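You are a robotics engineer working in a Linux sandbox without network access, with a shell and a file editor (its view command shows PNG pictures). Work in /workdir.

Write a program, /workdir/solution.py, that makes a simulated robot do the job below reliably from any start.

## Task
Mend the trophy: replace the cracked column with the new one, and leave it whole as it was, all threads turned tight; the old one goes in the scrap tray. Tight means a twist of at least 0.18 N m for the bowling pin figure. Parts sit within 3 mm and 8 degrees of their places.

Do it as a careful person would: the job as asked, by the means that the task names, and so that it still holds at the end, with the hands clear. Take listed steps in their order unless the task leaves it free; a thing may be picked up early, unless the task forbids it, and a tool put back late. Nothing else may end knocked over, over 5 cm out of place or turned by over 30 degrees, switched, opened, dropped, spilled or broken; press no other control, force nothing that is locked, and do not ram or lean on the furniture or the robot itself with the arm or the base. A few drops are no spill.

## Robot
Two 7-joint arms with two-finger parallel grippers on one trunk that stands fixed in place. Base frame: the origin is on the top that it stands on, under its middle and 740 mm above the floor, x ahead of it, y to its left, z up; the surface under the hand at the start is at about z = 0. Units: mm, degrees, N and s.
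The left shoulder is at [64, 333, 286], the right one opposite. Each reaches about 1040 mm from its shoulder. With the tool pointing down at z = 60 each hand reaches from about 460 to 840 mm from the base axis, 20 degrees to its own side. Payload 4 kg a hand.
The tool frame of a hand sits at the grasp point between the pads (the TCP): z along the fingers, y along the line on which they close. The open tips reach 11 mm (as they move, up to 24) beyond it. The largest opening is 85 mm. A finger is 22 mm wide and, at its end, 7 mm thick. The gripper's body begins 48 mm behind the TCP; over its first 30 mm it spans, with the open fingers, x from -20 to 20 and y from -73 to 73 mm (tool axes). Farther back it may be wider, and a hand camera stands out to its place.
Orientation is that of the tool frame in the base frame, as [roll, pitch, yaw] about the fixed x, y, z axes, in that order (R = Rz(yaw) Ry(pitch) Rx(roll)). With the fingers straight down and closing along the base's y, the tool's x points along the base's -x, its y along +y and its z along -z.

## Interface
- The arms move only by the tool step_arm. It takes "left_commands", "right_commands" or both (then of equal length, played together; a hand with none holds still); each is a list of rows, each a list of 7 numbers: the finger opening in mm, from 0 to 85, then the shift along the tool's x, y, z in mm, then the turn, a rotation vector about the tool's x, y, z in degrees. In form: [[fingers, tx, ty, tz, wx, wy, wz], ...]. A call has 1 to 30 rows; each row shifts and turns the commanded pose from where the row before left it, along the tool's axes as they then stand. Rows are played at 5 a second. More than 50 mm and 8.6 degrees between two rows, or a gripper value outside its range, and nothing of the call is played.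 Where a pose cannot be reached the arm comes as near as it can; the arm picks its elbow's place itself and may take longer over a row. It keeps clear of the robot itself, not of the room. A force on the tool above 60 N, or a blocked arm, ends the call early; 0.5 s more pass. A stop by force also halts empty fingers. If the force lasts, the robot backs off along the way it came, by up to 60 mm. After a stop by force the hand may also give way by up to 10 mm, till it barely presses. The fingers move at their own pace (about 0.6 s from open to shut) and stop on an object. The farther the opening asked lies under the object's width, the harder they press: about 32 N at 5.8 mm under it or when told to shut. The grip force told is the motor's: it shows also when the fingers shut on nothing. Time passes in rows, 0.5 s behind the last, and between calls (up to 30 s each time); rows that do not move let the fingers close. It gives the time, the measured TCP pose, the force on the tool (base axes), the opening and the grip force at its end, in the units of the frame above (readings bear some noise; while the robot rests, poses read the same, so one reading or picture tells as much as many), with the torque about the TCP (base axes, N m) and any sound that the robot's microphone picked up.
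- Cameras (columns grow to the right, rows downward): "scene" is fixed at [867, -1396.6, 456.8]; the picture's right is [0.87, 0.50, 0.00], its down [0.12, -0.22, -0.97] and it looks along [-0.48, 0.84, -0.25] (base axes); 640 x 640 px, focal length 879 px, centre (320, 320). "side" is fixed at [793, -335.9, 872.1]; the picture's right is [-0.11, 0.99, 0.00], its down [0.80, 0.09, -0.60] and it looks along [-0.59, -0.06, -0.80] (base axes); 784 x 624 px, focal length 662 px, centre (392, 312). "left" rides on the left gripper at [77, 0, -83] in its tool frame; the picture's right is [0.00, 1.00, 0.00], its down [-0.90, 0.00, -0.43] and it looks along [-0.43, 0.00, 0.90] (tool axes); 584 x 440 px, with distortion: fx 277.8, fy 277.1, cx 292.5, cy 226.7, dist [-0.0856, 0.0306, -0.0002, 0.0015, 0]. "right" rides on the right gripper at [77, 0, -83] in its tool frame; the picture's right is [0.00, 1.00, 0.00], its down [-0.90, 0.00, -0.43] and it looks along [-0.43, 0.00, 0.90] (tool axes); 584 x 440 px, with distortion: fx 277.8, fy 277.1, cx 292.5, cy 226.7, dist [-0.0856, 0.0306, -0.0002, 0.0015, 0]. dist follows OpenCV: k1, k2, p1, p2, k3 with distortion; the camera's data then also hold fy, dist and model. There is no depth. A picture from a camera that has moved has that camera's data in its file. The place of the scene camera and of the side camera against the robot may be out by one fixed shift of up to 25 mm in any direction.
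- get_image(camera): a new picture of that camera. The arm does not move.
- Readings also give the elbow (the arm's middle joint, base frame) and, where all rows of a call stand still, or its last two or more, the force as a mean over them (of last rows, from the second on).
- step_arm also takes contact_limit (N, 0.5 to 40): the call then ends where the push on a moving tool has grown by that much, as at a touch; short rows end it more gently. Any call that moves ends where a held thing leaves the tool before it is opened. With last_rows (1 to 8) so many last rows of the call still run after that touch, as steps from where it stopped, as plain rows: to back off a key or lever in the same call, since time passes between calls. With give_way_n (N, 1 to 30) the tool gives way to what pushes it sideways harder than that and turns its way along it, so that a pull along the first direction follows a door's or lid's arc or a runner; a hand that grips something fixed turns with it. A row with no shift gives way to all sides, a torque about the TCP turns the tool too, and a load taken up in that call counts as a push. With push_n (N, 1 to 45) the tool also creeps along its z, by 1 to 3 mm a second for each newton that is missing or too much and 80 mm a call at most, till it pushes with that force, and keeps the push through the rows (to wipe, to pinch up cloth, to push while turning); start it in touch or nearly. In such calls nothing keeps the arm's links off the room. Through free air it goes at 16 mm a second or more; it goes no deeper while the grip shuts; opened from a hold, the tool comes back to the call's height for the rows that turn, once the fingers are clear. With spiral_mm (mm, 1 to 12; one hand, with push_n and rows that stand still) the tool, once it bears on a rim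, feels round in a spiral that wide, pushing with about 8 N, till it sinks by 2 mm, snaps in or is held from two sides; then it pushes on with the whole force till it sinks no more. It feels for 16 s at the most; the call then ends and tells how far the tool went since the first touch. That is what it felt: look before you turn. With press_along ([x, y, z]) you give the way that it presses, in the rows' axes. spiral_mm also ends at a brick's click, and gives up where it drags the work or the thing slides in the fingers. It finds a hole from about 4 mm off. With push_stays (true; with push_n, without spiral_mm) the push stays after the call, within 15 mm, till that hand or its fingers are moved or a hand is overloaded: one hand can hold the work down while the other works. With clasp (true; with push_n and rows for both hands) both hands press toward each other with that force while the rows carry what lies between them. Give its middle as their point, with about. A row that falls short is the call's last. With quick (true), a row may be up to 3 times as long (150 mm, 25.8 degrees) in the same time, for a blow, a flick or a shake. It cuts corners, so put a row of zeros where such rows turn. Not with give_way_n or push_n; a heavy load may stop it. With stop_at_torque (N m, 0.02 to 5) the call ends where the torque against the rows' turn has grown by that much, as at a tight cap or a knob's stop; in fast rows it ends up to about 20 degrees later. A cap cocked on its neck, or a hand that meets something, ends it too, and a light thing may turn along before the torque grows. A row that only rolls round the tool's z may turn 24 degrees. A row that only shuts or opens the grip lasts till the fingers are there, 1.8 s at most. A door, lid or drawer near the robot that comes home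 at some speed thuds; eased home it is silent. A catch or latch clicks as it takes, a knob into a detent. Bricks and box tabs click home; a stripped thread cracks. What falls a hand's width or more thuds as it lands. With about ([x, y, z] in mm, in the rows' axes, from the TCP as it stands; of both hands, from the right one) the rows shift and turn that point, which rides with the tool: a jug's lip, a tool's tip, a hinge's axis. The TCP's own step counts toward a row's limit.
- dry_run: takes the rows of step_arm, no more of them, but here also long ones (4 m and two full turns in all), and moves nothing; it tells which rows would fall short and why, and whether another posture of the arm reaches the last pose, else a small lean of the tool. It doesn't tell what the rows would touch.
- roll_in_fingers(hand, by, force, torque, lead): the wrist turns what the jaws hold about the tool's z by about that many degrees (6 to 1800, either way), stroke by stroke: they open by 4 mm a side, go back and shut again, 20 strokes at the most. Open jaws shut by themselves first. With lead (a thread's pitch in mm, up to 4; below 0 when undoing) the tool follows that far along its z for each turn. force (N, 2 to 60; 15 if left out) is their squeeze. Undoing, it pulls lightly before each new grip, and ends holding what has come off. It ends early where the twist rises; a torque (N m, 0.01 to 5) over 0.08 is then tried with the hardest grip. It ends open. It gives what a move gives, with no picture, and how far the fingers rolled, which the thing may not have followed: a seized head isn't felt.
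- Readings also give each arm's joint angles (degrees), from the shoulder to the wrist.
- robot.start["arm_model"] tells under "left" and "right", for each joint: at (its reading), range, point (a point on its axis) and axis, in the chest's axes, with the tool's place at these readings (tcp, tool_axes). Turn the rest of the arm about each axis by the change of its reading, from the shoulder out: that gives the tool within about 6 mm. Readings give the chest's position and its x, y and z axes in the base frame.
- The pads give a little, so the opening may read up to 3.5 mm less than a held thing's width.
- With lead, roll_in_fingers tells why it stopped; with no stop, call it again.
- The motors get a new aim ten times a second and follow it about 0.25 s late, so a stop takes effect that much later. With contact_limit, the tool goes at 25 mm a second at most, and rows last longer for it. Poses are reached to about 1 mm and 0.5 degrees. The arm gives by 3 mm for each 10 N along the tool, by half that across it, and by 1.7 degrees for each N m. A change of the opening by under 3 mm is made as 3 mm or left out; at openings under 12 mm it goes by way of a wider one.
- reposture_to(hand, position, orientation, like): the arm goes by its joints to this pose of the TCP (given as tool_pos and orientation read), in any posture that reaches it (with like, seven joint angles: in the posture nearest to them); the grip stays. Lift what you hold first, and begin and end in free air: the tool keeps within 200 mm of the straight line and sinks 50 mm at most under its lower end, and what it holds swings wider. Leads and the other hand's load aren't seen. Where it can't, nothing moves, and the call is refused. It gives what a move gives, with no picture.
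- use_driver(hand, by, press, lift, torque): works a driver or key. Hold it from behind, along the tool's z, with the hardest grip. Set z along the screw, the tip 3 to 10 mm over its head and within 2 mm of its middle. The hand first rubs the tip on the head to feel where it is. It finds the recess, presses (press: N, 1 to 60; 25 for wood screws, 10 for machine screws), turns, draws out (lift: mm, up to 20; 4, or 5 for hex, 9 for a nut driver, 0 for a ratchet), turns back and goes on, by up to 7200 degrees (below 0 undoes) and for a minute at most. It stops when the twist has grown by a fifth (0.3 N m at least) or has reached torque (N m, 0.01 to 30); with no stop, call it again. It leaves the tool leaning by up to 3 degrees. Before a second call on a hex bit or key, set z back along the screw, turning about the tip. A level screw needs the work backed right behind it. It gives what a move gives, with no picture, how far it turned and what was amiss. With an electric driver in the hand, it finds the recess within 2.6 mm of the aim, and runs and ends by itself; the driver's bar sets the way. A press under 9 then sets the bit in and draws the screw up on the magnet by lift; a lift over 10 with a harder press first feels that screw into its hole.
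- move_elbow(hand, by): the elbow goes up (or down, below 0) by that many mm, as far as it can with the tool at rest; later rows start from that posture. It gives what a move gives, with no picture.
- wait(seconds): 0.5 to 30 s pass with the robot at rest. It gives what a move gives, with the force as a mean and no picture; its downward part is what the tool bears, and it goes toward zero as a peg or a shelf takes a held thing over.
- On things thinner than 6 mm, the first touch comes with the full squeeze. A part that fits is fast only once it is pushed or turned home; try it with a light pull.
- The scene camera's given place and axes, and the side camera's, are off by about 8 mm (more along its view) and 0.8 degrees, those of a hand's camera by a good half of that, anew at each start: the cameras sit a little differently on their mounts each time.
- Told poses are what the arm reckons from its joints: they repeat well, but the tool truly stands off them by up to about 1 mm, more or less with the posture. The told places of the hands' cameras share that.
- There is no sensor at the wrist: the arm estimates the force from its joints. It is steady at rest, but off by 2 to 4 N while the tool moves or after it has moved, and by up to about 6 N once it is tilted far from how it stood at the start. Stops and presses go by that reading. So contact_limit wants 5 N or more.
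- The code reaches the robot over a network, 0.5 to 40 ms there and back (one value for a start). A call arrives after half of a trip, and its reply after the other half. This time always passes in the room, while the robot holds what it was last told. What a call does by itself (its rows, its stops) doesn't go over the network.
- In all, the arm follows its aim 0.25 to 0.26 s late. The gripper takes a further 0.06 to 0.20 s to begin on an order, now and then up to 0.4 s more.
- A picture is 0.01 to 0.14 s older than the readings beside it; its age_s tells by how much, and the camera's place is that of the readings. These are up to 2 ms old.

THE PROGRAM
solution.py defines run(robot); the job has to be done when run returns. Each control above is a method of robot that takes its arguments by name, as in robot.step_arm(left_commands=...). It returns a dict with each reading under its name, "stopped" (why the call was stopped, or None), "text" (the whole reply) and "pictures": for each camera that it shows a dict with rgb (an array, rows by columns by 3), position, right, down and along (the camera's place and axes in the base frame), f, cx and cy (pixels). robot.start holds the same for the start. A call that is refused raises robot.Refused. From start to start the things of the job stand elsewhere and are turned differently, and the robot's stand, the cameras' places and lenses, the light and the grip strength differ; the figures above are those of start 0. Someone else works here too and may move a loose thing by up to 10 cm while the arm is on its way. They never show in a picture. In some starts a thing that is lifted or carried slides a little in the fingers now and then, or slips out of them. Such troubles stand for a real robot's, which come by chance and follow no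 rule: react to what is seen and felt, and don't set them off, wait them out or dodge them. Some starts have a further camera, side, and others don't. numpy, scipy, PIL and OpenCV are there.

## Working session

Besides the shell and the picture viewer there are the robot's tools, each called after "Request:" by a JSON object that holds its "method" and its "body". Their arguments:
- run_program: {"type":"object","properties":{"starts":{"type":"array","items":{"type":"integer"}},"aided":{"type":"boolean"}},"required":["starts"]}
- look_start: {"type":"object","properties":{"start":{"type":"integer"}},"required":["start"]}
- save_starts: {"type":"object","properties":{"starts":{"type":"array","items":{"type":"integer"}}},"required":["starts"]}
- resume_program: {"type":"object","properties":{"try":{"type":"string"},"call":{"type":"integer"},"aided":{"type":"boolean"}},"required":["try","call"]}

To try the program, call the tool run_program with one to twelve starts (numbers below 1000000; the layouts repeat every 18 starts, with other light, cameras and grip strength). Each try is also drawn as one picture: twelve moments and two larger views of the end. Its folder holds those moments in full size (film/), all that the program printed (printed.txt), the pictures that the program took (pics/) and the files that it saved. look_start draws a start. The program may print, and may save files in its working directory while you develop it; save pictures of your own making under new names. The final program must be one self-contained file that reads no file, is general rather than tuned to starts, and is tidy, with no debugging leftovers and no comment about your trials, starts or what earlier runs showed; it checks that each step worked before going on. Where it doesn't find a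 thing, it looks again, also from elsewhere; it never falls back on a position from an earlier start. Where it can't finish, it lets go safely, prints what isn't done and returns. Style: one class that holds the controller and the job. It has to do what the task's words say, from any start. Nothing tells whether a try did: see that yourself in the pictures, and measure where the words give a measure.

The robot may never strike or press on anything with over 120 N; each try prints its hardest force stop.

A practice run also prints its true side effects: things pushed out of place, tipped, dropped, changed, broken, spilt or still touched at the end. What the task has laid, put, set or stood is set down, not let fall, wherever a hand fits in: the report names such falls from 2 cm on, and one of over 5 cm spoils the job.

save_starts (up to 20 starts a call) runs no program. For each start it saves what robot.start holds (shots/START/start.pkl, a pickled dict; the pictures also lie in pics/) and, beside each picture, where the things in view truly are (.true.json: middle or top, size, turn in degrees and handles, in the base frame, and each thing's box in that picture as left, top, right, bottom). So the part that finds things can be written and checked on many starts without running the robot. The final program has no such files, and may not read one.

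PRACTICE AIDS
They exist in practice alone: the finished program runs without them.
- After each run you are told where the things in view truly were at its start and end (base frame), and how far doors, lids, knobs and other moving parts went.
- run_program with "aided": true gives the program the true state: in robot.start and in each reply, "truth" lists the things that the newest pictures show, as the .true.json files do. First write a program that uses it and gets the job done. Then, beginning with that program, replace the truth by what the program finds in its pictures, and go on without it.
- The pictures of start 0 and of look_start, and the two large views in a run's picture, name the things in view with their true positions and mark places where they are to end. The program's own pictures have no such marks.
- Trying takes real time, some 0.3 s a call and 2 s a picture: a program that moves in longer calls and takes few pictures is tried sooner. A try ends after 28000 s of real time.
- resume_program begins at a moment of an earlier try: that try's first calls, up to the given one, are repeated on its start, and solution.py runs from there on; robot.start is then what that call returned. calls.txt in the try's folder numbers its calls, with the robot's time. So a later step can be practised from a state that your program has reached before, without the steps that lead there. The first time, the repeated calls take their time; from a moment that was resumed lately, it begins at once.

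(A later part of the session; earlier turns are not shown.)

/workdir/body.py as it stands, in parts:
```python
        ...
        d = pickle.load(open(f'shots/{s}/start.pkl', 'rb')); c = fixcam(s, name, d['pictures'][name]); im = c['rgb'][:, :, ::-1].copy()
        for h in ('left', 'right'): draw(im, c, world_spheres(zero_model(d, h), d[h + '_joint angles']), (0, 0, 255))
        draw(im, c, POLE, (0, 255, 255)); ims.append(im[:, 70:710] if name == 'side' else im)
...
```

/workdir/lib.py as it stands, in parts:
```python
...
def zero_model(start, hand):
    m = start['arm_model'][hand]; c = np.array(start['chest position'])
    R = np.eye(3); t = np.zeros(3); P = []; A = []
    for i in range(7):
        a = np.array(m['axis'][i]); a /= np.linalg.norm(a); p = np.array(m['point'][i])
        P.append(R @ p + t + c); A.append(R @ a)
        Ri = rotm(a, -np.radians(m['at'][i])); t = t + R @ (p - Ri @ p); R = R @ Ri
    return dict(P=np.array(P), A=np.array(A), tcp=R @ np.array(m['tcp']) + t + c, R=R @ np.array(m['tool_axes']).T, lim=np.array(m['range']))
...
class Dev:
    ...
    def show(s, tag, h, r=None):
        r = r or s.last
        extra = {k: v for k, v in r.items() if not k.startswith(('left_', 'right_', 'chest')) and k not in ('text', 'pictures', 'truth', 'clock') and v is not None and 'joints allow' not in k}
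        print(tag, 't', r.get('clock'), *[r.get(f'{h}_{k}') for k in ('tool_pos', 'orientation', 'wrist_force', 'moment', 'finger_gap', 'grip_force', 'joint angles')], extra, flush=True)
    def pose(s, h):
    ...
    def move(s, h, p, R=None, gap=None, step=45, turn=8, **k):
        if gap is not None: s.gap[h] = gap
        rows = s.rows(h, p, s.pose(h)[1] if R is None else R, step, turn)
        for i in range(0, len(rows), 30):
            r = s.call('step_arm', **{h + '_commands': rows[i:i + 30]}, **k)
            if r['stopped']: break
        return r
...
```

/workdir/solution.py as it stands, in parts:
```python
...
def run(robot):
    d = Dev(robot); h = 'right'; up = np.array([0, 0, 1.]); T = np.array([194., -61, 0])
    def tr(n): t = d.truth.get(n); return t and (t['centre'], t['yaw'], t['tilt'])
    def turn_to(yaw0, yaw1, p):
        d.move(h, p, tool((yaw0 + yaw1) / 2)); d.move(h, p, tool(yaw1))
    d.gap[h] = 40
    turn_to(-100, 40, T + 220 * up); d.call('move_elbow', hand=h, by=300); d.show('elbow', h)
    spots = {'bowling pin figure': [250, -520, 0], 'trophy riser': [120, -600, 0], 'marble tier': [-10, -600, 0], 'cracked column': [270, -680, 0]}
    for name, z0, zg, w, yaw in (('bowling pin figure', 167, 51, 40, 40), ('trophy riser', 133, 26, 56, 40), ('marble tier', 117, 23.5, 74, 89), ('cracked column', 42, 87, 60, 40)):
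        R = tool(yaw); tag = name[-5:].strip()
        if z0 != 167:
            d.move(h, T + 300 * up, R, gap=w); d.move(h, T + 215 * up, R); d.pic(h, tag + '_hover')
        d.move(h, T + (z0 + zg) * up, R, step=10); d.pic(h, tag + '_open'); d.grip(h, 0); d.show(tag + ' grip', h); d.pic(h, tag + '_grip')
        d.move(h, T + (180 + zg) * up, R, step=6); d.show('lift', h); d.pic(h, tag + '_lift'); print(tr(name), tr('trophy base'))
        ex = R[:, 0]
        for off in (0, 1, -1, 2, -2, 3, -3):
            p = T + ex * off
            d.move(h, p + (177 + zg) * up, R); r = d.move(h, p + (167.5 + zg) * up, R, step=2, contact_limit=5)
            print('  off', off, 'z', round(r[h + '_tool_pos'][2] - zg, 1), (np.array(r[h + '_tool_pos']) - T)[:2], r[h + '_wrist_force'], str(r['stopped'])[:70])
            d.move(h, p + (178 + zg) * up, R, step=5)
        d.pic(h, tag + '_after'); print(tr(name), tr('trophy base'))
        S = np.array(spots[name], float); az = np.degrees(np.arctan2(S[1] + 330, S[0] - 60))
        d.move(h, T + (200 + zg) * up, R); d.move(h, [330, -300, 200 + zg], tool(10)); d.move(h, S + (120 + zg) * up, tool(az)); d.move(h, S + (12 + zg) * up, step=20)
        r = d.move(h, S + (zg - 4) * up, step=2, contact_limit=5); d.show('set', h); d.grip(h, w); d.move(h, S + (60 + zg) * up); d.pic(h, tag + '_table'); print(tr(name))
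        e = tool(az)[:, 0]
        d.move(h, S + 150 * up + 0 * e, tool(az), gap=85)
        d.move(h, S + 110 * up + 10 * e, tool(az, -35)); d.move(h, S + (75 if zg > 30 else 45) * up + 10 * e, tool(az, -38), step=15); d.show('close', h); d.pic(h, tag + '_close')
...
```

```bash
cd /workdir
mkdir -p parts; cat > parts/10_head.py <<'E'
"""Mend the bowling trophy: swap its cracked column for the new one.

The figure is unscrewed; figure, riser and tier are lifted off the rod and set aside; the cracked
column goes into the scrap tray; the new column, tier and riser go over the rod, and the figure is
screwed tight.

Units are mm, degrees, N and N m. A pose is a 4 x 4 matrix in the base frame; a thing's own frame
sits in the middle of its foot. A hand's *state* is (bearing, radius, height, spin, tilt): its TCP in
cylinder coordinates round its own arm, the heading of its camera side against that bearing, and
the lean of its fingers toward the camera side.
"""
import heapq

import cv2
import numpy as np
from scipy.spatial.transform import Rotation

HANDS = ("left", "right")
UP = np.array([0.0, 0.0, 1.0])

# ------------------------------------------------------------------------------------- geometry


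def frame(position=(0, 0, 0), yaw=0.0, pitch=0.0, roll=0.0):
    """Pose, or array of poses, from a position and angles about the fixed x, y, z axes."""
    angles = np.stack(np.broadcast_arrays(roll, pitch, yaw), -1)
    shape = np.broadcast_shapes(angles.shape[:-1], np.shape(position)[:-1])
    pose = np.broadcast_to(np.eye(4), shape + (4, 4)).copy()
    turn = Rotation.from_euler("xyz", angles.reshape(-1, 3), degrees=True).as_matrix()
    pose[..., :3, :3] = turn.reshape(angles.shape[:-1] + (3, 3))
    pose[..., :3, 3] = position
    return pose


def nudge(step):
    """Pose from a shift and a rotation vector."""
    pose = np.eye(4)
    pose[:3, :3] = Rotation.from_rotvec(step[3:], degrees=True).as_matrix()
    pose[:3, 3] = step[:3]
    return pose


def step_between(a, b):
    """Shift and rotation vector that lead from pose a to pose b, in the axes of a."""
    change = np.linalg.inv(a) @ b
    turn = Rotation.from_matrix(change[..., :3, :3]).as_rotvec(degrees=True)
    return np.concatenate([change[..., :3, 3], turn], -1)


def apply(pose, points):
    return np.asarray(points, float) @ np.swapaxes(pose[..., :3, :3], -1, -2) + pose[..., None, :3, 3]


def shifted(pose, shift):
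    pose = pose.copy()
    pose[..., :3, 3] += shift
    return pose


def length(vectors):
    return np.linalg.norm(vectors, axis=-1)


def wrap(angle, period=360):
    return (angle + period / 2) % period - period / 2


def heading(vector):
    return np.degrees(np.arctan2(vector[..., 1], vector[..., 0]))


def direction(angle):
    angle = np.radians(angle)
    return np.stack([np.cos(angle), np.sin(angle), 0 * angle], -1)


def lean(pose):
    """Angle between a thing's axis and the vertical."""
    return np.degrees(np.arccos(np.clip(pose[2, 2], -1, 1)))


def grid(*axes):
    return np.stack(np.meshgrid(*axes, indexing="ij"), -1).reshape(-1, len(axes)).astype(float)


def chain(start, end, radius, count):
    """Balls (x, y, z, radius) along a line, or along each of an array of lines."""
    centres = np.moveaxis(np.linspace(np.asarray(start, float), np.asarray(end, float), count), 0, -2)
    return np.concatenate([centres, np.full(centres.shape[:-1] + (1,), float(radius))], -1)


def carried(pose, balls):
    centres = apply(pose, balls[:, :3])
    return np.concatenate([centres, np.broadcast_to(balls[:, 3:], centres.shape[:-1] + (1,))], -1)


def gap_between(a, b):
    """Least distance between two sets of balls, for each leading index."""
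    squares = (a[..., :3] ** 2).sum(-1)[..., :, None] + (b[..., :3] ** 2).sum(-1)[..., None, :]
    squares = squares - 2 * a[..., :3] @ np.swapaxes(b[..., :3], -1, -2)
    return (np.sqrt(np.maximum(squares, 0)) - a[..., :, None, 3] - b[..., None, :, 3]).min((-1, -2))


def block_distance(points, pose, half, is_round):
    """Signed distance of points from a box, or from a cylinder round the pose's z."""
    local = np.abs((points - pose[:3, 3]) @ pose[:3, :3])
    if is_round:
        excess = np.stack([np.hypot(local[..., 0], local[..., 1]) - half[0], local[..., 2] - half[2]], -1)
    else:
        excess = local - half
    return length(np.maximum(excess, 0)) + np.minimum(excess.max(-1), 0)


E
cat > parts/20_body.py <<'E'
# ------------------------------------------------------------------------------------ the robot

UPPER_ARM, FOREARM, WRIST_TO_TCP = 420.8, 314.3, 309.5
SPIN_LIMIT = 130            # beyond this the arm swings its elbow to spare the last joint
ROBOT_MARGIN = 16           # the arm refuses to come nearer to the robot itself
WALL_MARGIN = 35

MAST = np.vstack([[[0, 0, 15, 52], [0, 0, 65, 45]], chain([40, 0, 112], [-80, 0, 112], 30, 5),
                  chain([0, 0, 130], [-155, 0, 690], 21, 24), chain([-155, 0, 690], [-150, 0, 850], 26, 6),
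                  chain([-110, -50, 845], [-110, 50, 845], 55, 3)])
HAND_BODY = np.vstack([chain([0, 0, -250], [0, 0, -105], 42, 5), chain([52, -30, -150], [52, 30, -150], 20, 3),
                       [[55, 0, -100, 14], [80, 0, -90, 21], [-48, 0, -100, 24]],
                       chain([0, -45, -72], [0, 45, -72], 24, 4)])


def finger_reach(opening):
    """How far the finger tips stand beyond the TCP at an opening."""
    return 11 + np.sqrt(57.15 ** 2 - (opening / 2 - 5) ** 2) - 43.1


def hand_balls(opening):
    tip, side = finger_reach(opening), opening / 2
    finger = [[x, side + 4, tip - z, 5] for x in (-6, 6) for z in (5, 14, 23)]
    finger += [[0, side + 11, tip - 38, 15], [0, side / 2 + 34, tip - 58, 17]]
    return np.vstack([HAND_BODY, finger, np.array(finger) * [1, -1, 1, 1]])


def pedestal_balls(shoulder):
    return np.vstack([chain(shoulder * [1, 1, 0] + 20 * UP, shoulder - 45 * UP, 47, 7), [[*shoulder, 50]]])


def arm_balls(shoulder, elbow, wrist, bearing):
    """The moving links: first two balls of the shoulder, then the upper arm, elbow, forearm and wrist."""
    across = direction(bearing + 90)
    return np.concatenate([chain(shoulder - 24 * across, shoulder + 24 * across, 48, 2),
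                           chain(shoulder + (elbow - shoulder) / 8, elbow, 48, 8),
                           chain(elbow - 25 * across, elbow + 25 * across, 48, 2),
                           chain(elbow + (wrist - elbow) / 6, wrist, 43, 6),
                           chain(wrist - 25 * across, wrist + 25 * across, 38, 2)], -2)


def posture(shoulder, poses):
    """Elbow-up posture for tool poses: the arm's balls, the elbow, and the degrees that the joints can spare."""
    wrist = poses[..., :3, 3] - WRIST_TO_TCP * poses[..., :3, 2]
    out = wrist - shoulder
    bearing, span = heading(out), length(out)

    def corner(a, b, c):
        return np.degrees(np.arccos(np.clip((a * a + b * b - c * c) / (2 * a * b), -1, 1)))

    bend = 180 - corner(UPPER_ARM, FOREARM, span)
    rise = np.degrees(np.arccos(out[..., 2] / span)) - corner(UPPER_ARM, span, FOREARM)
    elbow = shoulder + UPPER_ARM * frame(yaw=bearing, pitch=rise)[..., :3, 2]
    turn = np.swapaxes(frame(yaw=bearing, pitch=rise + bend)[..., :3, :3], -1, -2) @ poses[..., :3, :3] * [-1, -1, 1]
    twist = heading(turn[..., :2, 2])
    flex = np.degrees(np.arccos(np.clip(turn[..., 2, 2], -1, 1)))
    roll = heading(turn[..., 2, :2] * [-1, 1])
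    spare = np.min([165 - abs(bearing), (bend - 12) / 2, 3 * (143 - bend), 110 - abs(twist), flex - 15, 114 - flex,
                    2 * (SPIN_LIMIT + 3 - abs(roll))], 0)
    return arm_balls(shoulder, elbow, wrist, bearing), elbow, spare


E
cat > parts/30_things.py <<'E'
# ----------------------------------------------------------------------------------- the things

ROD_TOP, RING_TOP, TRAY_FLOOR = 173.0, 42.0, 4.0
THREAD_PITCH, THREAD_LENGTH = 1.0, 6.0
TIGHT, TWIST_AIM = 0.18, 0.29

# name: (width where it is gripped, height)
PARTS = {"figure": (27.0, 92.0), "riser": (40.0, 28.0), "tier": (56.0, 16.0),
         "cracked column": (42.0, 75.0), "new column": (42.0, 75.0)}
SEATS = {"figure": 161.0, "riser": 133.0, "tier": 117.0, "cracked column": RING_TOP, "new column": RING_TOP}

LEAFLET_BOARD = frame([0, -96, 0], roll=-27)

# name: [(pose of a block's middle, half sizes, round or not)]
BLOCKS = {
    "base": [(frame([0, 0, 17]), (52.5, 52.5, 17), False), (frame([0, 0, 38]), (27, 27, 4), True),
             (frame([0, 0, 104]), (3, 3, 69), True)],
    "tray": [(frame([0, 0, 17.5]), (70, 60, 17.5), False)],
    "leaflet": [(LEAFLET_BOARD @ frame([0, 55, 149]), (210, 55, 149), False)],
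    "figure": [(frame([0, 0, 46]), (17, 17, 46), True)],
    "riser": [(frame([0, 0, 14]), (20, 20, 14), True)],
    "tier": [(frame([0, 0, 8]), (28, 28, 8), False)],
    "cracked column": [(frame([0, 0, 37.5]), (22, 22, 37.5), True)],
    "new column": [(frame([0, 0, 37.5]), (22, 22, 37.5), True)],
}


def load_balls(name):
    """Balls that cover a part."""
    _, (radius, _, half_height), is_round = BLOCKS[name][0]
    if is_round:
        inset = min(radius / 2, half_height)
        return chain([0, 0, inset], [0, 0, 2 * half_height - inset], radius + 2, 4)
    return np.c_[grid([-19, 0, 19], [-19, 0, 19], [half_height]), np.full(9, 13)]


def opening_for(name):
    return PARTS[name][0] + 18


def upright_grasp(name, tilt):
    """Pose of the tool in the frame of a standing part, with the camera toward the part's x."""
    if name == "figure":
        height, inset = 42, 15.4
    elif name.endswith("column"):     # the rod must pass the palm: deep only where the hand leans enough
        height, inset = (56, 15) if abs(tilt) >= 30 else (70.5, 7)
    else:
        height, inset = 10 + 0.15 * abs(tilt), 7
    return frame([0, 0, height], 0, -tilt, 180) @ frame([0, 0, inset - finger_reach(PARTS[name][0])])


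E
cat > parts/50_control.py <<'E'
class TrophyMender:
    """Drives both arms, keeps track of the things on the table, and does the job."""

    def __init__(self, robot):
        self.robot = robot
        self.reading = robot.start
        self.random = np.random.default_rng(0)
        chest = np.array(robot.start["chest position"])
        self.shoulder, self.first_joint_sense = {}, {}
        for hand in HANDS:
            model = robot.start["arm_model"][hand]
            self.shoulder[hand] = chest + [*model["point"][0][:2], model["point"][1][2]]
            self.first_joint_sense[hand] = np.sign(model["axis"][0][2])
        self.opening = dict.fromkeys(HANDS, 85.0)
        self.things = {}            # name: pose
        self.stack = ["cracked column", "tier", "riser", "figure"]
        self.load = {}              # hand: (name, pose of the part in the tool frame)
        self.wall = None            # (normal toward the robot, offset)

    # --------------------------------------------------------------------------------- readings

    def call(self, control, **arguments):
        reply = getattr(self.robot, control)(**arguments)
        if "clock" in reply:
            self.reading = reply
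        return reply

    def sense(self, hand, name):
        return np.array(self.reading[f"{hand}_{name}"])

    def tool(self, hand):
        return frame(self.sense(hand, "tool_pos"), *self.sense(hand, "orientation")[::-1])

    @staticmethod
    def other(hand):
        return HANDS[1 - HANDS.index(hand)]

    def poses_of(self, hand, states):
        bearing, radius, height, spin, tilt = np.moveaxis(np.asarray(states, float), -1, 0)
        position = self.shoulder[hand] * [1, 1, 0] + direction(bearing) * radius[..., None] + height[..., None] * UP
        return frame(position, bearing + spin, -tilt, 180)

    def states_of(self, hand, poses):
        out = poses[..., :3, 3] - self.shoulder[hand] * [1, 1, 0]
        yaw = heading(poses[..., :3, 1]) + 90
        tilt = np.degrees(np.arctan2(poses[..., 2, 0], -poses[..., 2, 2]))
        return np.stack([heading(out), length(out[..., :2]), out[..., 2], wrap(yaw - heading(out)), tilt], -1)

    def state(self, hand):
        """The hand's state, with its spin counted the way that its last joint is wound."""
        state = self.states_of(hand, self.tool(hand))
        wound = self.first_joint_sense[hand] * self.sense(hand, "joint angles")[6]
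        state[3] = wound + wrap(state[3] - wound)
        return state

    # -------------------------------------------------------------------------------- clearance

    def balls_now(self, hand):
        tool, shoulder = self.tool(hand), self.shoulder[hand]
        bearing = self.first_joint_sense[hand] * self.sense(hand, "joint angles")[0]
        arm = arm_balls(shoulder, self.sense(hand, "elbow"), tool[:3, 3] - WRIST_TO_TCP * tool[:3, 2], bearing)
        return np.vstack([arm, carried(tool, hand_balls(self.opening[hand]))])

    def balls_at(self, hand, poses):
        return np.concatenate([posture(self.shoulder[hand], poses)[0], carried(poses, hand_balls(85))], -2)

    def room(self, balls, skip=()):
        """Least distance from the things on the table, for each set of balls."""
        least = np.full(balls.shape[:-2], np.inf)
        lifted = [name for name, _ in self.load.values()]
        for name, pose in self.things.items():
            if name not in skip and name not in lifted:
                for middle, half, is_round in BLOCKS[name]:
                    distance = block_distance(balls[..., :3], pose @ middle, np.array(half), is_round)
                    least = np.minimum(least, (distance - balls[..., 3]).min(-1))
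        return least

    def slack(self, hand, poses, opening=85.0, load=None, skip=(), avoid=None, margin=5.0):
        """How much a hand can spare at each pose: in reach, from the robot, the wall and the things.

        The other arm counts as it stands, unless `avoid` gives the balls to take in its stead.
        """
        shoulder = self.shoulder[hand]
        arm, _, spare = posture(shoulder, poses)
        gripper = carried(poses, hand_balls(85))
        end = carried(poses, hand_balls(opening))
        spare = np.where((end[..., 2] - end[..., 3]).min(-1) < 0, -1, 2 * spare)
        if load is not None:
            held = carried(poses @ load[1], load_balls(load[0]))
            end, gripper = np.concatenate([end, held], -2), np.concatenate([gripper, held], -2)
        avoid = self.balls_now(self.other(hand)) if avoid is None else avoid
        fixed = np.vstack([MAST, pedestal_balls(self.shoulder[self.other(hand)]), avoid])
        moving = np.concatenate([arm, gripper], -2)
        robot = np.min([gap_between(moving, fixed), gap_between(gripper, pedestal_balls(shoulder)),
                        gap_between(gripper, arm[..., :8, :])], 0)
        least = [spare, robot - ROBOT_MARGIN, self.room(end, skip) - margin, self.room(arm[..., 10:, :]) - 25]
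        if self.wall is not None:
            normal, offset = self.wall
            least.append((moving[..., :3] @ normal - offset - moving[..., 3]).min(-1) - WALL_MARGIN)
        return np.min(least, 0)

    # ----------------------------------------------------------------------------------- motion

    def rows(self, hand, poses):
        steps = step_between(np.concatenate([self.tool(hand)[None], poses[:-1]]), poses)
        return np.c_[np.full(len(steps), self.opening[hand]), steps].tolist()

    def play(self, hand, rows, **limits):
        """Play rows; returns why they were stopped, or None."""
        for first in range(0, len(rows), 30):
            stopped = self.call("step_arm", **{f"{hand}_commands": rows[first:first + 30]}, **limits)["stopped"]
            if stopped:
                return stopped
        return None

    def miss(self, hand, pose):
        """How far the hand is from a pose; a degree counts as 3 mm."""
        step = step_between(self.tool(hand), pose)
        return max(length(step[:3]), 3 * length(step[3:]))

    def slide(self, hand, pose, pace=25.0, **limits):
        """Go straight to a pose, by `pace` mm a row; returns why the move was stopped, or None."""
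        start = self.tool(hand)
        step = step_between(start, pose)
        count = int(max(length(step[:3]) / pace, length(step[3:]) / 8)) + 1
        poses = np.array([start @ nudge(step * (row + 1) / count) for row in range(count)])
        stopped = self.play(hand, self.rows(hand, poses), **limits)
        if not stopped and self.miss(hand, pose) > 6:
            raise RuntimeError(f"the {hand} hand fell short of its aim")
        return stopped

    def settle(self, hand, pose):
        for _ in range(2):
            if self.miss(hand, pose) > 0.7:
                self.slide(hand, pose)

    def set_fingers(self, hand, opening):
        self.opening[hand] = float(opening)
        self.play(hand, [[self.opening[hand], 0, 0, 0, 0, 0, 0]])

    def sample_leg(self, hand, a, b, pace):
        """States from a (left out) to b, about `pace` mm of any part of the hand apart."""
        change = abs(b - a)
        sweep = np.radians(change[0]) * (max(a[1], b[1]) + 100) + length(change[1:3]) + 1.7 * change[3] + 4 * change[4]
        return np.linspace(a, b, int(sweep / pace) + 2)[1:]

    def route(self, hand, goal, tries):
        """States of a free way to the goal, or None; later tries keep farther off and use more way points."""
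        start, load = self.state(hand), self.load.get(hand)
        opening = PARTS[load[0]][0] if load else self.opening[hand]

        def slack(states):
            return self.slack(hand, self.poses_of(hand, states), opening, load, margin=22) - 4 - 5 * (tries % 3)

        def effort(a, b):
            change = abs(b - a)
            return 30 + max(np.hypot(np.radians(change[0]) * (a[1] + b[1]) / 2, length(change[1:3])),
                            4 * change[3], 5 * change[4]) + change[2] / 4

        nodes = []
        for height in max(start[2], goal[2]) + np.array([0, 40, 90, 150, 220, 300]):
            for state in (start, goal, (start + goal) / 2):
                nodes += [[*state[:2], height, *state[3:]], [state[0], np.clip(state[1], 300, 560), height, *state[3:]]]
            nodes += [[*start[:2], height, *goal[3:]], [*goal[:2], height, *start[3:]]]
        low, high = min(start[0], goal[0]) - 40, max(start[0], goal[0]) + 40
        nodes = np.vstack([nodes, self.random.uniform([low, 200, 150, -120, -25], [high, 650, 560, 120, 25],
                                                      (120 * (1 + tries), 5))])
        nodes = np.vstack([start, goal, nodes[slack(nodes) >= 0]])
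        floor = np.minimum(slack(nodes), 1) - 1.5
        queue, came_from = [(0.0, 0.0, 0, 0)], {}
        for _ in range(2500):
            if not queue:
                break
            _, cost, node, parent = heapq.heappop(queue)
            if node in came_from:
                continue
            if node != parent:
                leg = self.sample_leg(hand, nodes[parent], nodes[node], 15)
                ramp = np.arange(1, len(leg) + 1)
                allowed = np.minimum(np.minimum(floor[parent] + 0.3 * ramp, floor[node] + 0.3 * ramp[::-1] - 0.3), -0.5)
                if (slack(leg) < allowed).any():
                    continue
            came_from[node] = parent
            if node == 1:
                way = [1]
                while way[0] != 0:
                    way.insert(0, came_from[way[0]])
                return nodes[way]
            for onward in range(1, len(nodes)):
                if onward not in came_from:
                    so_far = cost + effort(nodes[node], nodes[onward])
                    heapq.heappush(queue, (so_far + 1.5 * effort(nodes[onward], goal), so_far, onward, node))
        return None

    def leg_poses(self, hand, a, b, pace):
        """One pose for each row of a leg, eased in and out."""
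        dense = self.poses_of(hand, np.linspace(a, b, 41))
        steps = step_between(dense[:-1], dense[1:])
        rows = 40 * max(length(steps[:, :3]).max() / pace, length(steps[:, 3:]).max() / 8.0)
        speeds = np.r_[0.5, np.ones(max(int(np.ceil(rows)) - 1, 0)), 0.5]
        return self.poses_of(hand, a + np.outer(np.cumsum(speeds) / speeds.sum(), b - a))

    def travel(self, hand, pose):
        """Bring the hand to a pose in free air, round whatever is in the way."""
        goal = self.states_of(hand, pose)
        for tries in range(6):
            way = self.route(hand, goal, tries)
            if way is None:
                continue
            pace = 30 if hand in self.load else 45
            poses = np.concatenate([self.leg_poses(hand, a, b, pace) for a, b in zip(way[:-1], way[1:])])
            coarse = poses[::-1][::len(poses) // 30 + 1][::-1]
            if "fall short" in self.call("dry_run", **{f"{hand}_commands": self.rows(hand, coarse)})["text"]:
                self.raise_elbow(hand)
                continue
            stopped = self.play(hand, self.rows(hand, poses))
            if stopped:
                raise RuntimeError(f"the {hand} hand was stopped on its way ({stopped})")
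            if self.miss(hand, pose) < 6:
                self.raise_elbow(hand)
                return
        raise RuntimeError(f"the {hand} hand finds no free way")

    def raise_elbow(self, hand):
        """Bring an elbow that has swung aside back to where the plans expect it."""
        elbow = posture(self.shoulder[hand], self.tool(hand))[1]
        if length(elbow - self.sense(hand, "elbow")) > 90:
            self.call("move_elbow", hand=hand, by=float(max(elbow[2] - self.sense(hand, "elbow")[2], 10)))

    def make_way(self, hand, poses):
        """Park the other arm clear of this hand at the given poses, and of the way between them."""
        idle = self.other(hand)
        states = self.states_of(hand, poses)
        states = np.vstack([self.sample_leg(hand, a, b, 120) for a, b in zip(np.vstack([self.state(hand), states]), states)])
        swept = self.balls_at(hand, self.poses_of(hand, np.vstack([states, states + [0, 0, 100, 0, 0]]))).reshape(-1, 4)
        exact = self.balls_at(hand, poses).reshape(-1, 4)

        def merit(balls):
            return np.minimum(gap_between(balls, exact), 30) * 4 + np.minimum(gap_between(balls[..., 5:, :], swept), 70)

        spots = grid(np.arange(-150, 151, 15), [260, 400, 520], [400], [0], [0])
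        spots = spots[self.slack(idle, self.poses_of(idle, spots), margin=40) > 10]
        merits = np.array([merit(balls) for balls in self.balls_at(idle, self.poses_of(idle, spots))])
        if merit(self.balls_now(idle)) < merits.max() - 20:
            best = np.argmax(merits - 0.05 * abs(spots[:, 0] - self.state(idle)[0]))
            self.travel(idle, self.poses_of(idle, spots[best]))

E
cat > parts/70_plan.py <<'E'
    # --------------------------------------------------------------------------------- planning

    def seat(self, name, height=None):
        return self.things["base"] @ frame([0, 0, SEATS[name] if height is None else height])

    def clearing_height(self, name, on_rod):
        """How far a part must rise from where it rests before it may go sideways."""
        return ROD_TOP - SEATS[name] + 28 if on_rod else 65

    def reach_merit(self, hand, name, places, grasp, on_rod, in_tray=False):
        """Slack for holding a part at each of its places, and for rising from there."""
        skip = [name] + (["base"] + self.stack if on_rod else []) + ["tray"] * in_tray
        load = (name, np.linalg.inv(grasp))
        rise = self.clearing_height(name, on_rod)
        poses = places @ grasp
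        least = self.slack(hand, poses, opening_for(name), load, skip, MAST[:1])
        for share in (0.5, 1.0):
            alive = least >= 0
            above = shifted(poses[alive], share * rise * UP)
            least[alive] = np.minimum(least[alive], self.slack(hand, above, opening_for(name), load, skip, MAST[:1]))
        return np.where(least < 0, -np.inf, np.minimum(least, 22))

    def turned(self, name, place, exact=True):
        """The poses of a part at a place that differ only by its symmetry."""
        return place @ frame(yaw=np.arange(0, 360, 90 if name == "tier" and exact else 15))

    def free_spots(self, name, near):
        """Bare places on the table for a part, the nearest first, and what speaks against each."""
        spots = np.c_[self.bare_table(), np.zeros(len(self.bare_table()))]
        probes = np.c_[spots + 20 * UP, np.zeros(len(spots))][:, None]
        robot = np.vstack([MAST] + [pedestal_balls(self.shoulder[hand]) for hand in HANDS])
        room = np.minimum(self.room(probes, skip=[name]), gap_between(probes, robot))
        cost = length(spots - near * [1, 1, 0]) / 25 + np.maximum(110 - room, 0) / 3
        order = [index for index in np.argsort(cost) if room[index] > 55]
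        return spots[order], cost[order]

    def plan_move(self, name, target):
        """Choose hand, grasp and end pose for taking a part to "rod", "tray" or "aside".

        Where no hand reaches both ends, the plan ends at a spot that the other hand can go on from.
        """
        on_rod, source = name in self.stack, self.things[name]
        tilts = [0] if name == "figure" else [0, -10, 10, -20, 20, -30, 30, -40, 40]
        if name == "figure":
            hands = [self.screwing_range()[0]]
        else:
            hands = HANDS
        picks, drops = {}, {}
        for hand in hands:
            for tilt in tilts:
                grasp = upright_grasp(name, tilt)
                cost = abs(tilt) / 4 - 3 * (hand == self.working)
                places = self.turned(name, source)
                merits = self.reach_merit(hand, name, places, grasp, on_rod) - self.detour(hand, places @ grasp)
                if merits.max() > -np.inf:
                    picks[hand, tilt] = (merits.max() - cost, places[merits.argmax()])
                if target != "aside":
                    places = self.end_places(name, target)
                    merits = self.reach_merit(hand, name, places, grasp, target == "rod", target == "tray")
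                    merits -= self.detour(hand, places @ grasp)
                    if name == "tier" and (hand, tilt) in picks:
                        turn = np.linalg.inv(source) @ picks[hand, tilt][1]
                        merits += 8 * (abs(heading((np.linalg.inv(self.seat(name) @ turn) @ places)[:, :3, 0])) < 45)
                    if merits.max() > -np.inf:
                        drops[hand, tilt] = (merits.max() - cost / 2, places[merits.argmax()])
        direct = [key for key in picks if key in drops]
        if direct:
            key = max(direct, key=lambda key: picks[key][0] + drops[key][0])
            return self.make_plan(name, key, picks[key][1], drops[key][1], target)
        if not picks or (target != "aside" and not drops):
            raise RuntimeError(f"no hand can {'take' if not picks else 'place'} the {name}")
        spots, costs = self.free_spots(name, source[:3, 3])
        best = (-np.inf,)
        for first in range(0, len(spots), 40):
            places = frame(spots[first:first + 40, None], np.arange(0, 360, 30))

            def merits_for(hand, tilt):
                grasp = upright_grasp(name, tilt)
                flat = places.reshape(-1, 4, 4)
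                merits = self.reach_merit(hand, name, flat, grasp, False) - self.detour(hand, flat @ grasp)
                return merits.reshape(places.shape[:2])

            onward = np.zeros(len(places))
            if drops:
                onward = np.max([merits_for(*key).max(1) + drops[key][0]
                                 for key in sorted(drops, key=lambda key: -drops[key][0])[:3]], 0)
            for key in sorted(picks, key=lambda key: -picks[key][0])[:3]:
                merits = merits_for(*key) + (picks[key][0] + onward - costs[first:first + 40])[:, None]
                if merits.max() > best[0]:
                    best = (merits.max(), key, places[np.unravel_index(merits.argmax(), merits.shape)])
            if best[0] > -np.inf and first >= 40:
                break
        if best[0] == -np.inf:
            raise RuntimeError(f"there is no place to set the {name} down")
        return self.make_plan(name, best[1], picks[best[1]][1], best[2], "aside")

    def make_plan(self, name, key, picked, placed, target):
        """(hand, the tool's pose in the part's frame, the part's end pose, where that is)."""
        turn = np.linalg.inv(self.things[name]) @ picked
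        return key[0], turn @ upright_grasp(name, key[1]), placed @ np.linalg.inv(turn), target

    def detour(self, hand, poses):
        return abs(self.states_of(hand, poses)[..., 3]) / 40

    def end_places(self, name, target):
        if target == "rod":
            return self.turned(name, self.seat(name))
        spots = grid([0, -25, 25], [0, -15, 15], [TRAY_FLOOR])
        places = np.concatenate([self.turned(name, self.things["tray"] @ frame(spot)) for spot in spots])
        return places

    def screwing_range(self):
        """The hand that can turn the figure farthest in a stroke, and its lowest and highest spin there."""
        best = (-np.inf,)
        spins = np.arange(-SPIN_LIMIT + 5, SPIN_LIMIT, 5.0)
        for hand in HANDS:
            state = self.states_of(hand, self.seat("figure") @ upright_grasp("figure", 0))
            states = np.array([[[*state[:2], state[2] + rise, spin, 0] for spin in spins] for rise in (0, 45)])
            slack = self.slack(hand, self.poses_of(hand, states), 45, None, ["base"] + self.stack, MAST[:1]).min(0)
            for run in np.split(np.arange(len(spins)), np.flatnonzero(np.diff(slack > 2)) + 1):
                merit = spins[run[-1]] - spins[run[0]] + 3 * min(np.median(slack[run]), 25)
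                if slack[run[0]] > 2 and len(run) > 8 and merit > best[0]:
                    best = (merit, hand, spins[run[0]], spins[run[-1]])
        if len(best) == 1:
            raise RuntimeError("no hand can turn the figure")
        return best[1:]

E
cat > t_plan.py <<'E'
import sys, pickle, json, glob, time, numpy as np
np.set_printoptions(precision=1, suppress=True, linewidth=160)
src=''.join(open(f'parts/{n}.py').read() for n in ('10_head','20_body','30_things','50_control','70_plan'))
exec(src)
NAMES={'trophy base':'base','column':'new column','marble tier':'tier','trophy riser':'riser','bowling pin figure':'figure','cracked column':'cracked column','trophy leaflet':'leaflet','scrap tray':'tray'}
def layout(s):
    th={}
    for k in range(s%18,200,18):
        for f in glob.glob(f'shots/{k}/pics/*.true.json'):
            for t in json.load(open(f))['things']:
                if 'centre' in t and t['name'] in NAMES: th[NAMES[t['name']]]=frame([*t['centre'][:2],t['foot_top_z'][0]],t['yaw'])
    return th
def table(s):
    s%=18
    if s in (4,6,12): return frame([-50,-180 if s==6 else -280,0],90)
    if s in (7,8,9,13,16,17): return frame([290 if s<10 else 260,170,0],-90)
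    return frame([325,-325,0],-45)
class R: pass
if __name__=='__main__':
  for s in map(int,sys.argv[1:]):
    r=R(); r.start=pickle.load(open(f'shots/{s}/start.pkl','rb')); m=TrophyMender(r); m.things=layout(s); m.working=None
    m.things.setdefault('leaflet',frame([-190,-200,0],90)); m.things.setdefault('tray',frame([120,90,0],90))
    T=table(s); m.wall=(-T[:3,1],-T[:3,1]@T[:3,3]-380); cells=apply(T,grid(np.arange(-660,661,25),np.arange(-315,316,25),[0]))[:,:2]; m.bare_table=lambda:cells
    t=time.time(); print('== layout',s,m.screwing_range(), end=' ')
    try:
      for name,target in [('figure','aside'),('riser','aside'),('tier','aside'),('cracked column','tray'),('new column','rod'),('tier','rod'),('riser','rod'),('figure','rod')]:
        for k in range(3):
            h,G,P,where=m.plan_move(name,target); a=m.states_of(h,m.things[name]@G); b=m.states_of(h,P@G); m.working=h
            print(f'| {name[:3]}>{where[:3]} {h[0]} t{a[4]:.0f} s{a[3]:.0f}>{b[3]:.0f}', f'@{P[0,3]:.0f},{P[1,3]:.0f}' if where=='aside' else '', end='')
            if name in m.stack: m.stack.remove(name)
            m.things[name]=P
            if where=='rod': m.stack.append(name)
            if where==target: break
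    except RuntimeError as e: print('FAIL',e,end='')
    print(' time',round(time.time()-t))
E
python3 t_plan.py $(seq 0 17)
```

```text
== layout 0 ('right', np.float64(-125.0), np.float64(125.0)) | fig>asi r t0 s37>-10 @343,-435| ris>asi r t-20 s6>14 @184,-452| tie>asi r t-20 s-8>-15 @113,-134| cra>tra r t-20 s6>-0 | new>rod r t-20 s-5>6 | tie>rod r t-20 s-15>-8 | ris>rod r t-20 s-0>6 | fig>rod r t0 s5>37  time 2
== layout 1 ('right', np.float64(-125.0), np.float64(125.0)) | fig>asi r t0 s-2>-15 @166,60| ris>asi r t-20 s-2>-7 @166,-470| tie>asi r t-20 s-2>30 @-29,-169| cra>tra r t-20 s-2>0 | new>rod r t-20 s5>-2 | tie>rod r t-20 s30>-2 | ris>rod r t-20 s-7>-2 | fig>rod r t0 s0>-2  time 2
== layout 2 ('right', np.float64(-125.0), np.float64(125.0)) | fig>asi r t0 s4>-8 @290,-629| ris>asi r t-10 s4>7 @166,-576| tie>asi r t-10 s34>8 @555,-399| cra>tra r t-10 s4>-0 | new>rod r t-30 s1>4 | tie>rod r t-10 s8>34 | ris>rod r t-10 s7>4 | fig>rod r t0 s7>4  time 2
== layout 3 ('right', np.float64(-125.0), np.float64(125.0)) | fig>asi r t0 s-38>-3 @431,-311| ris>asi r t-20 s6>30 @-29,-169| tie>asi r t-20 s-23>1 @148,-488| cra>tra r t-20 s6>0 | new>rod r t-20 s-6>6 | tie>rod r t-20 s1>-23 | ris>rod r t-20 s30>6 | fig>rod r t0 s-3>-38  time 2
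== layout 4 ('right', np.float64(-85.0), np.float64(85.0)) | fig>asi r t0 s43>8 @265,-65| ris>asi r t-20 s-2>11 @240,-490| tie>asi r t-20 s12>32 @165,-165| cra>tra r t-20 s-2>-4 | new>rod l t-20 s7>120 | tie>rod r t-20 s32>12 | ris>rod r t-20 s-3>-2 | fig>rod r t0 s-7>43  time 2
== layout 5 ('right', np.float64(-125.0), np.float64(125.0)) | fig>asi r t0 s5>-0 @307,-470| ris>asi r t-20 s5>30 @-29,-169| tie>asi r t-20 s-39>-7 @166,-470| cra>tra r t-20 s5>-0 | new>rod r t-20 s-3>5 | tie>rod r t-20 s-7>-39 | ris>rod r t-20 s30>5 | fig>rod r t0 s-0>5  time 2
== layout 6 ('left', np.float64(-125.0), np.float64(125.0)) | fig>asi l t0 s6>-25 @15,-165| ris>asi l t0 s6>11 @265,-265| tie>asi l t10 s-24>-12 @215,-390| cra>tra r t0 s6>-5 | new>rod l t0 s-4>6 | tie>rod l t10 s-12>-24 | ris>rod l t0 s-4>6 | fig>rod l t0 s-10>6  time 2
== layout 7 ('left', np.float64(-125.0), np.float64(125.0)) | fig>asi l t0 s2>3 @225,5| ris>asi l t-10 s2>-0 @325,330| tie>asi l t-20 s-12>-5 @200,430| cra>tra l t-20 s2>21 | new>rod r t0 s8>-1 | tie>rod r t20 s41>-46 | ris>rod r t10 s7>-1 | fig>rod l t0 s3>2  time 2
== layout 8 ('left', np.float64(-125.0), np.float64(125.0)) | fig>asi l t0 s-7>0 @275,-45| ris>asi l t0 s-7>-12 @150,-95| tie>asi r t0 s0>14 @225,330FAIL no hand can take the cracked column time 1
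== layout 9 ('left', np.float64(-125.0), np.float64(125.0)) | fig>asi l t0 s30>-3 @275,5| ris>asi l t-20 s-0>12 @175,455| tie>asi l t-20 s-15>-30 @-25,180| cra>tra l t-20 s-0>5 | new>rod r t0 s-44>-88 | tie>rod r t0 s21>107 | ris>rod r t20 s23>2 | fig>rod l t0 s-3>30  time 2
== layout 10 ('right', np.float64(-125.0), np.float64(125.0)) | fig>asi r t0 s3>9 @131,96| ris>asi r t-10 s3>-7 @378,-293| tie>asi r t-10 s-41>-12 @166,-10| cra>tra r t0 s3>0 | new>rod r t-10 s-0>3 | tie>rod r t-10 s-12>-41 | ris>rod r t-10 s-7>3 | fig>rod r t0 s-6>3  time 2
== layout 11 ('right', np.float64(-125.0), np.float64(125.0)) | fig>asi r t0 s3>13 @413,-222| ris>asi r t0 s3>-0 @484,-329| tie>asi r t-10 s-42>-15 @-135,-134| cra>tra r t-10 s3>2 | new>rod r t-20 s53>3 | tie>rod r t-10 s-15>-42 | ris>rod r t0 s-0>3 | fig>rod r t0 s-2>3  time 2
== layout 12 ('right', np.float64(-125.0), np.float64(125.0)) | fig>asi r t0 s-7>-3 @265,-640| ris>asi r t-10 s-7>-9 @265,-165| tie>asi r t-20 s-21>11 @115,-490| cra>tra r t-20 s-7>-4 | new>rod r t-30 s6>-7 | tie>rod r t-20 s11>-21 | ris>rod r t-10 s6>-7 | fig>rod r t0 s-3>-7  time 2
== layout 13 ('left', np.float64(-125.0), np.float64(125.0)) | fig>asi l t0 s7>-6 @370,-95| ris>asi r t0 s7>-12 @270,330| tie>asi r t-10 s7>-32 @270,-195| cra>tra r t0 s7>-4 | new>rod r t0 s0>7 | tie>rod l t-10 s-22>36 | ris>rod r t0 s3>7 | fig>rod l t0 s-6>7  time 2
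== layout 14 ('right', np.float64(-125.0), np.float64(125.0)) | fig>asi r t0 s-6>-4 @272,-647| ris>asi r t-10 s-6>11 @148,-594| tie>asi r t-20 s-36>-11 @237,-293| cra>tra r t0 s-6>-0 | new>rod r t0 s6>-6 | tie>rod r t-20 s-11>-36 | ris>rod r t-10 s-3>-6 | fig>rod r t0 s-4>-6  time 2
== layout 15 ('right', np.float64(-125.0), np.float64(125.0)) | fig>asi r t0 s-4>-12 @166,-10| ris>asi r t-10 s-4>9 @237,-116| tie>asi r t-10 s-4>0 @201,-576| cra>tra r t0 s-4>0 | new>rod r t0 s-7>-4 | tie>rod r t-10 s0>-4 | ris>rod r t-10 s-5>-4 | fig>rod r t0 s-12>-4  time 2
== layout 16 ('left', np.float64(-125.0), np.float64(125.0)) | fig>asi l t0 s-6>1 @270,-45| ris>asi l t-20 s-5>-6 @195,430| tie>asi l t-10 s-20>-11 @145,-95| cra>tra r t0 s-1>-4 FAIL no hand can take the new column time 1
== layout 17 ('left', np.float64(-125.0), np.float64(125.0)) | fig>asi l t0 s-1>-4 @345,-95| ris>asi r t0 s6>-14 @245,305| tie>asi r t10 s36>50 @-30,180| cra>tra r t-10 s6>1 | new>rod r t0 s-6>6 | tie>rod r t10 s50>36 | ris>rod r t0 s1>6 | fig>rod l t0 s-4>-1  time 2
```

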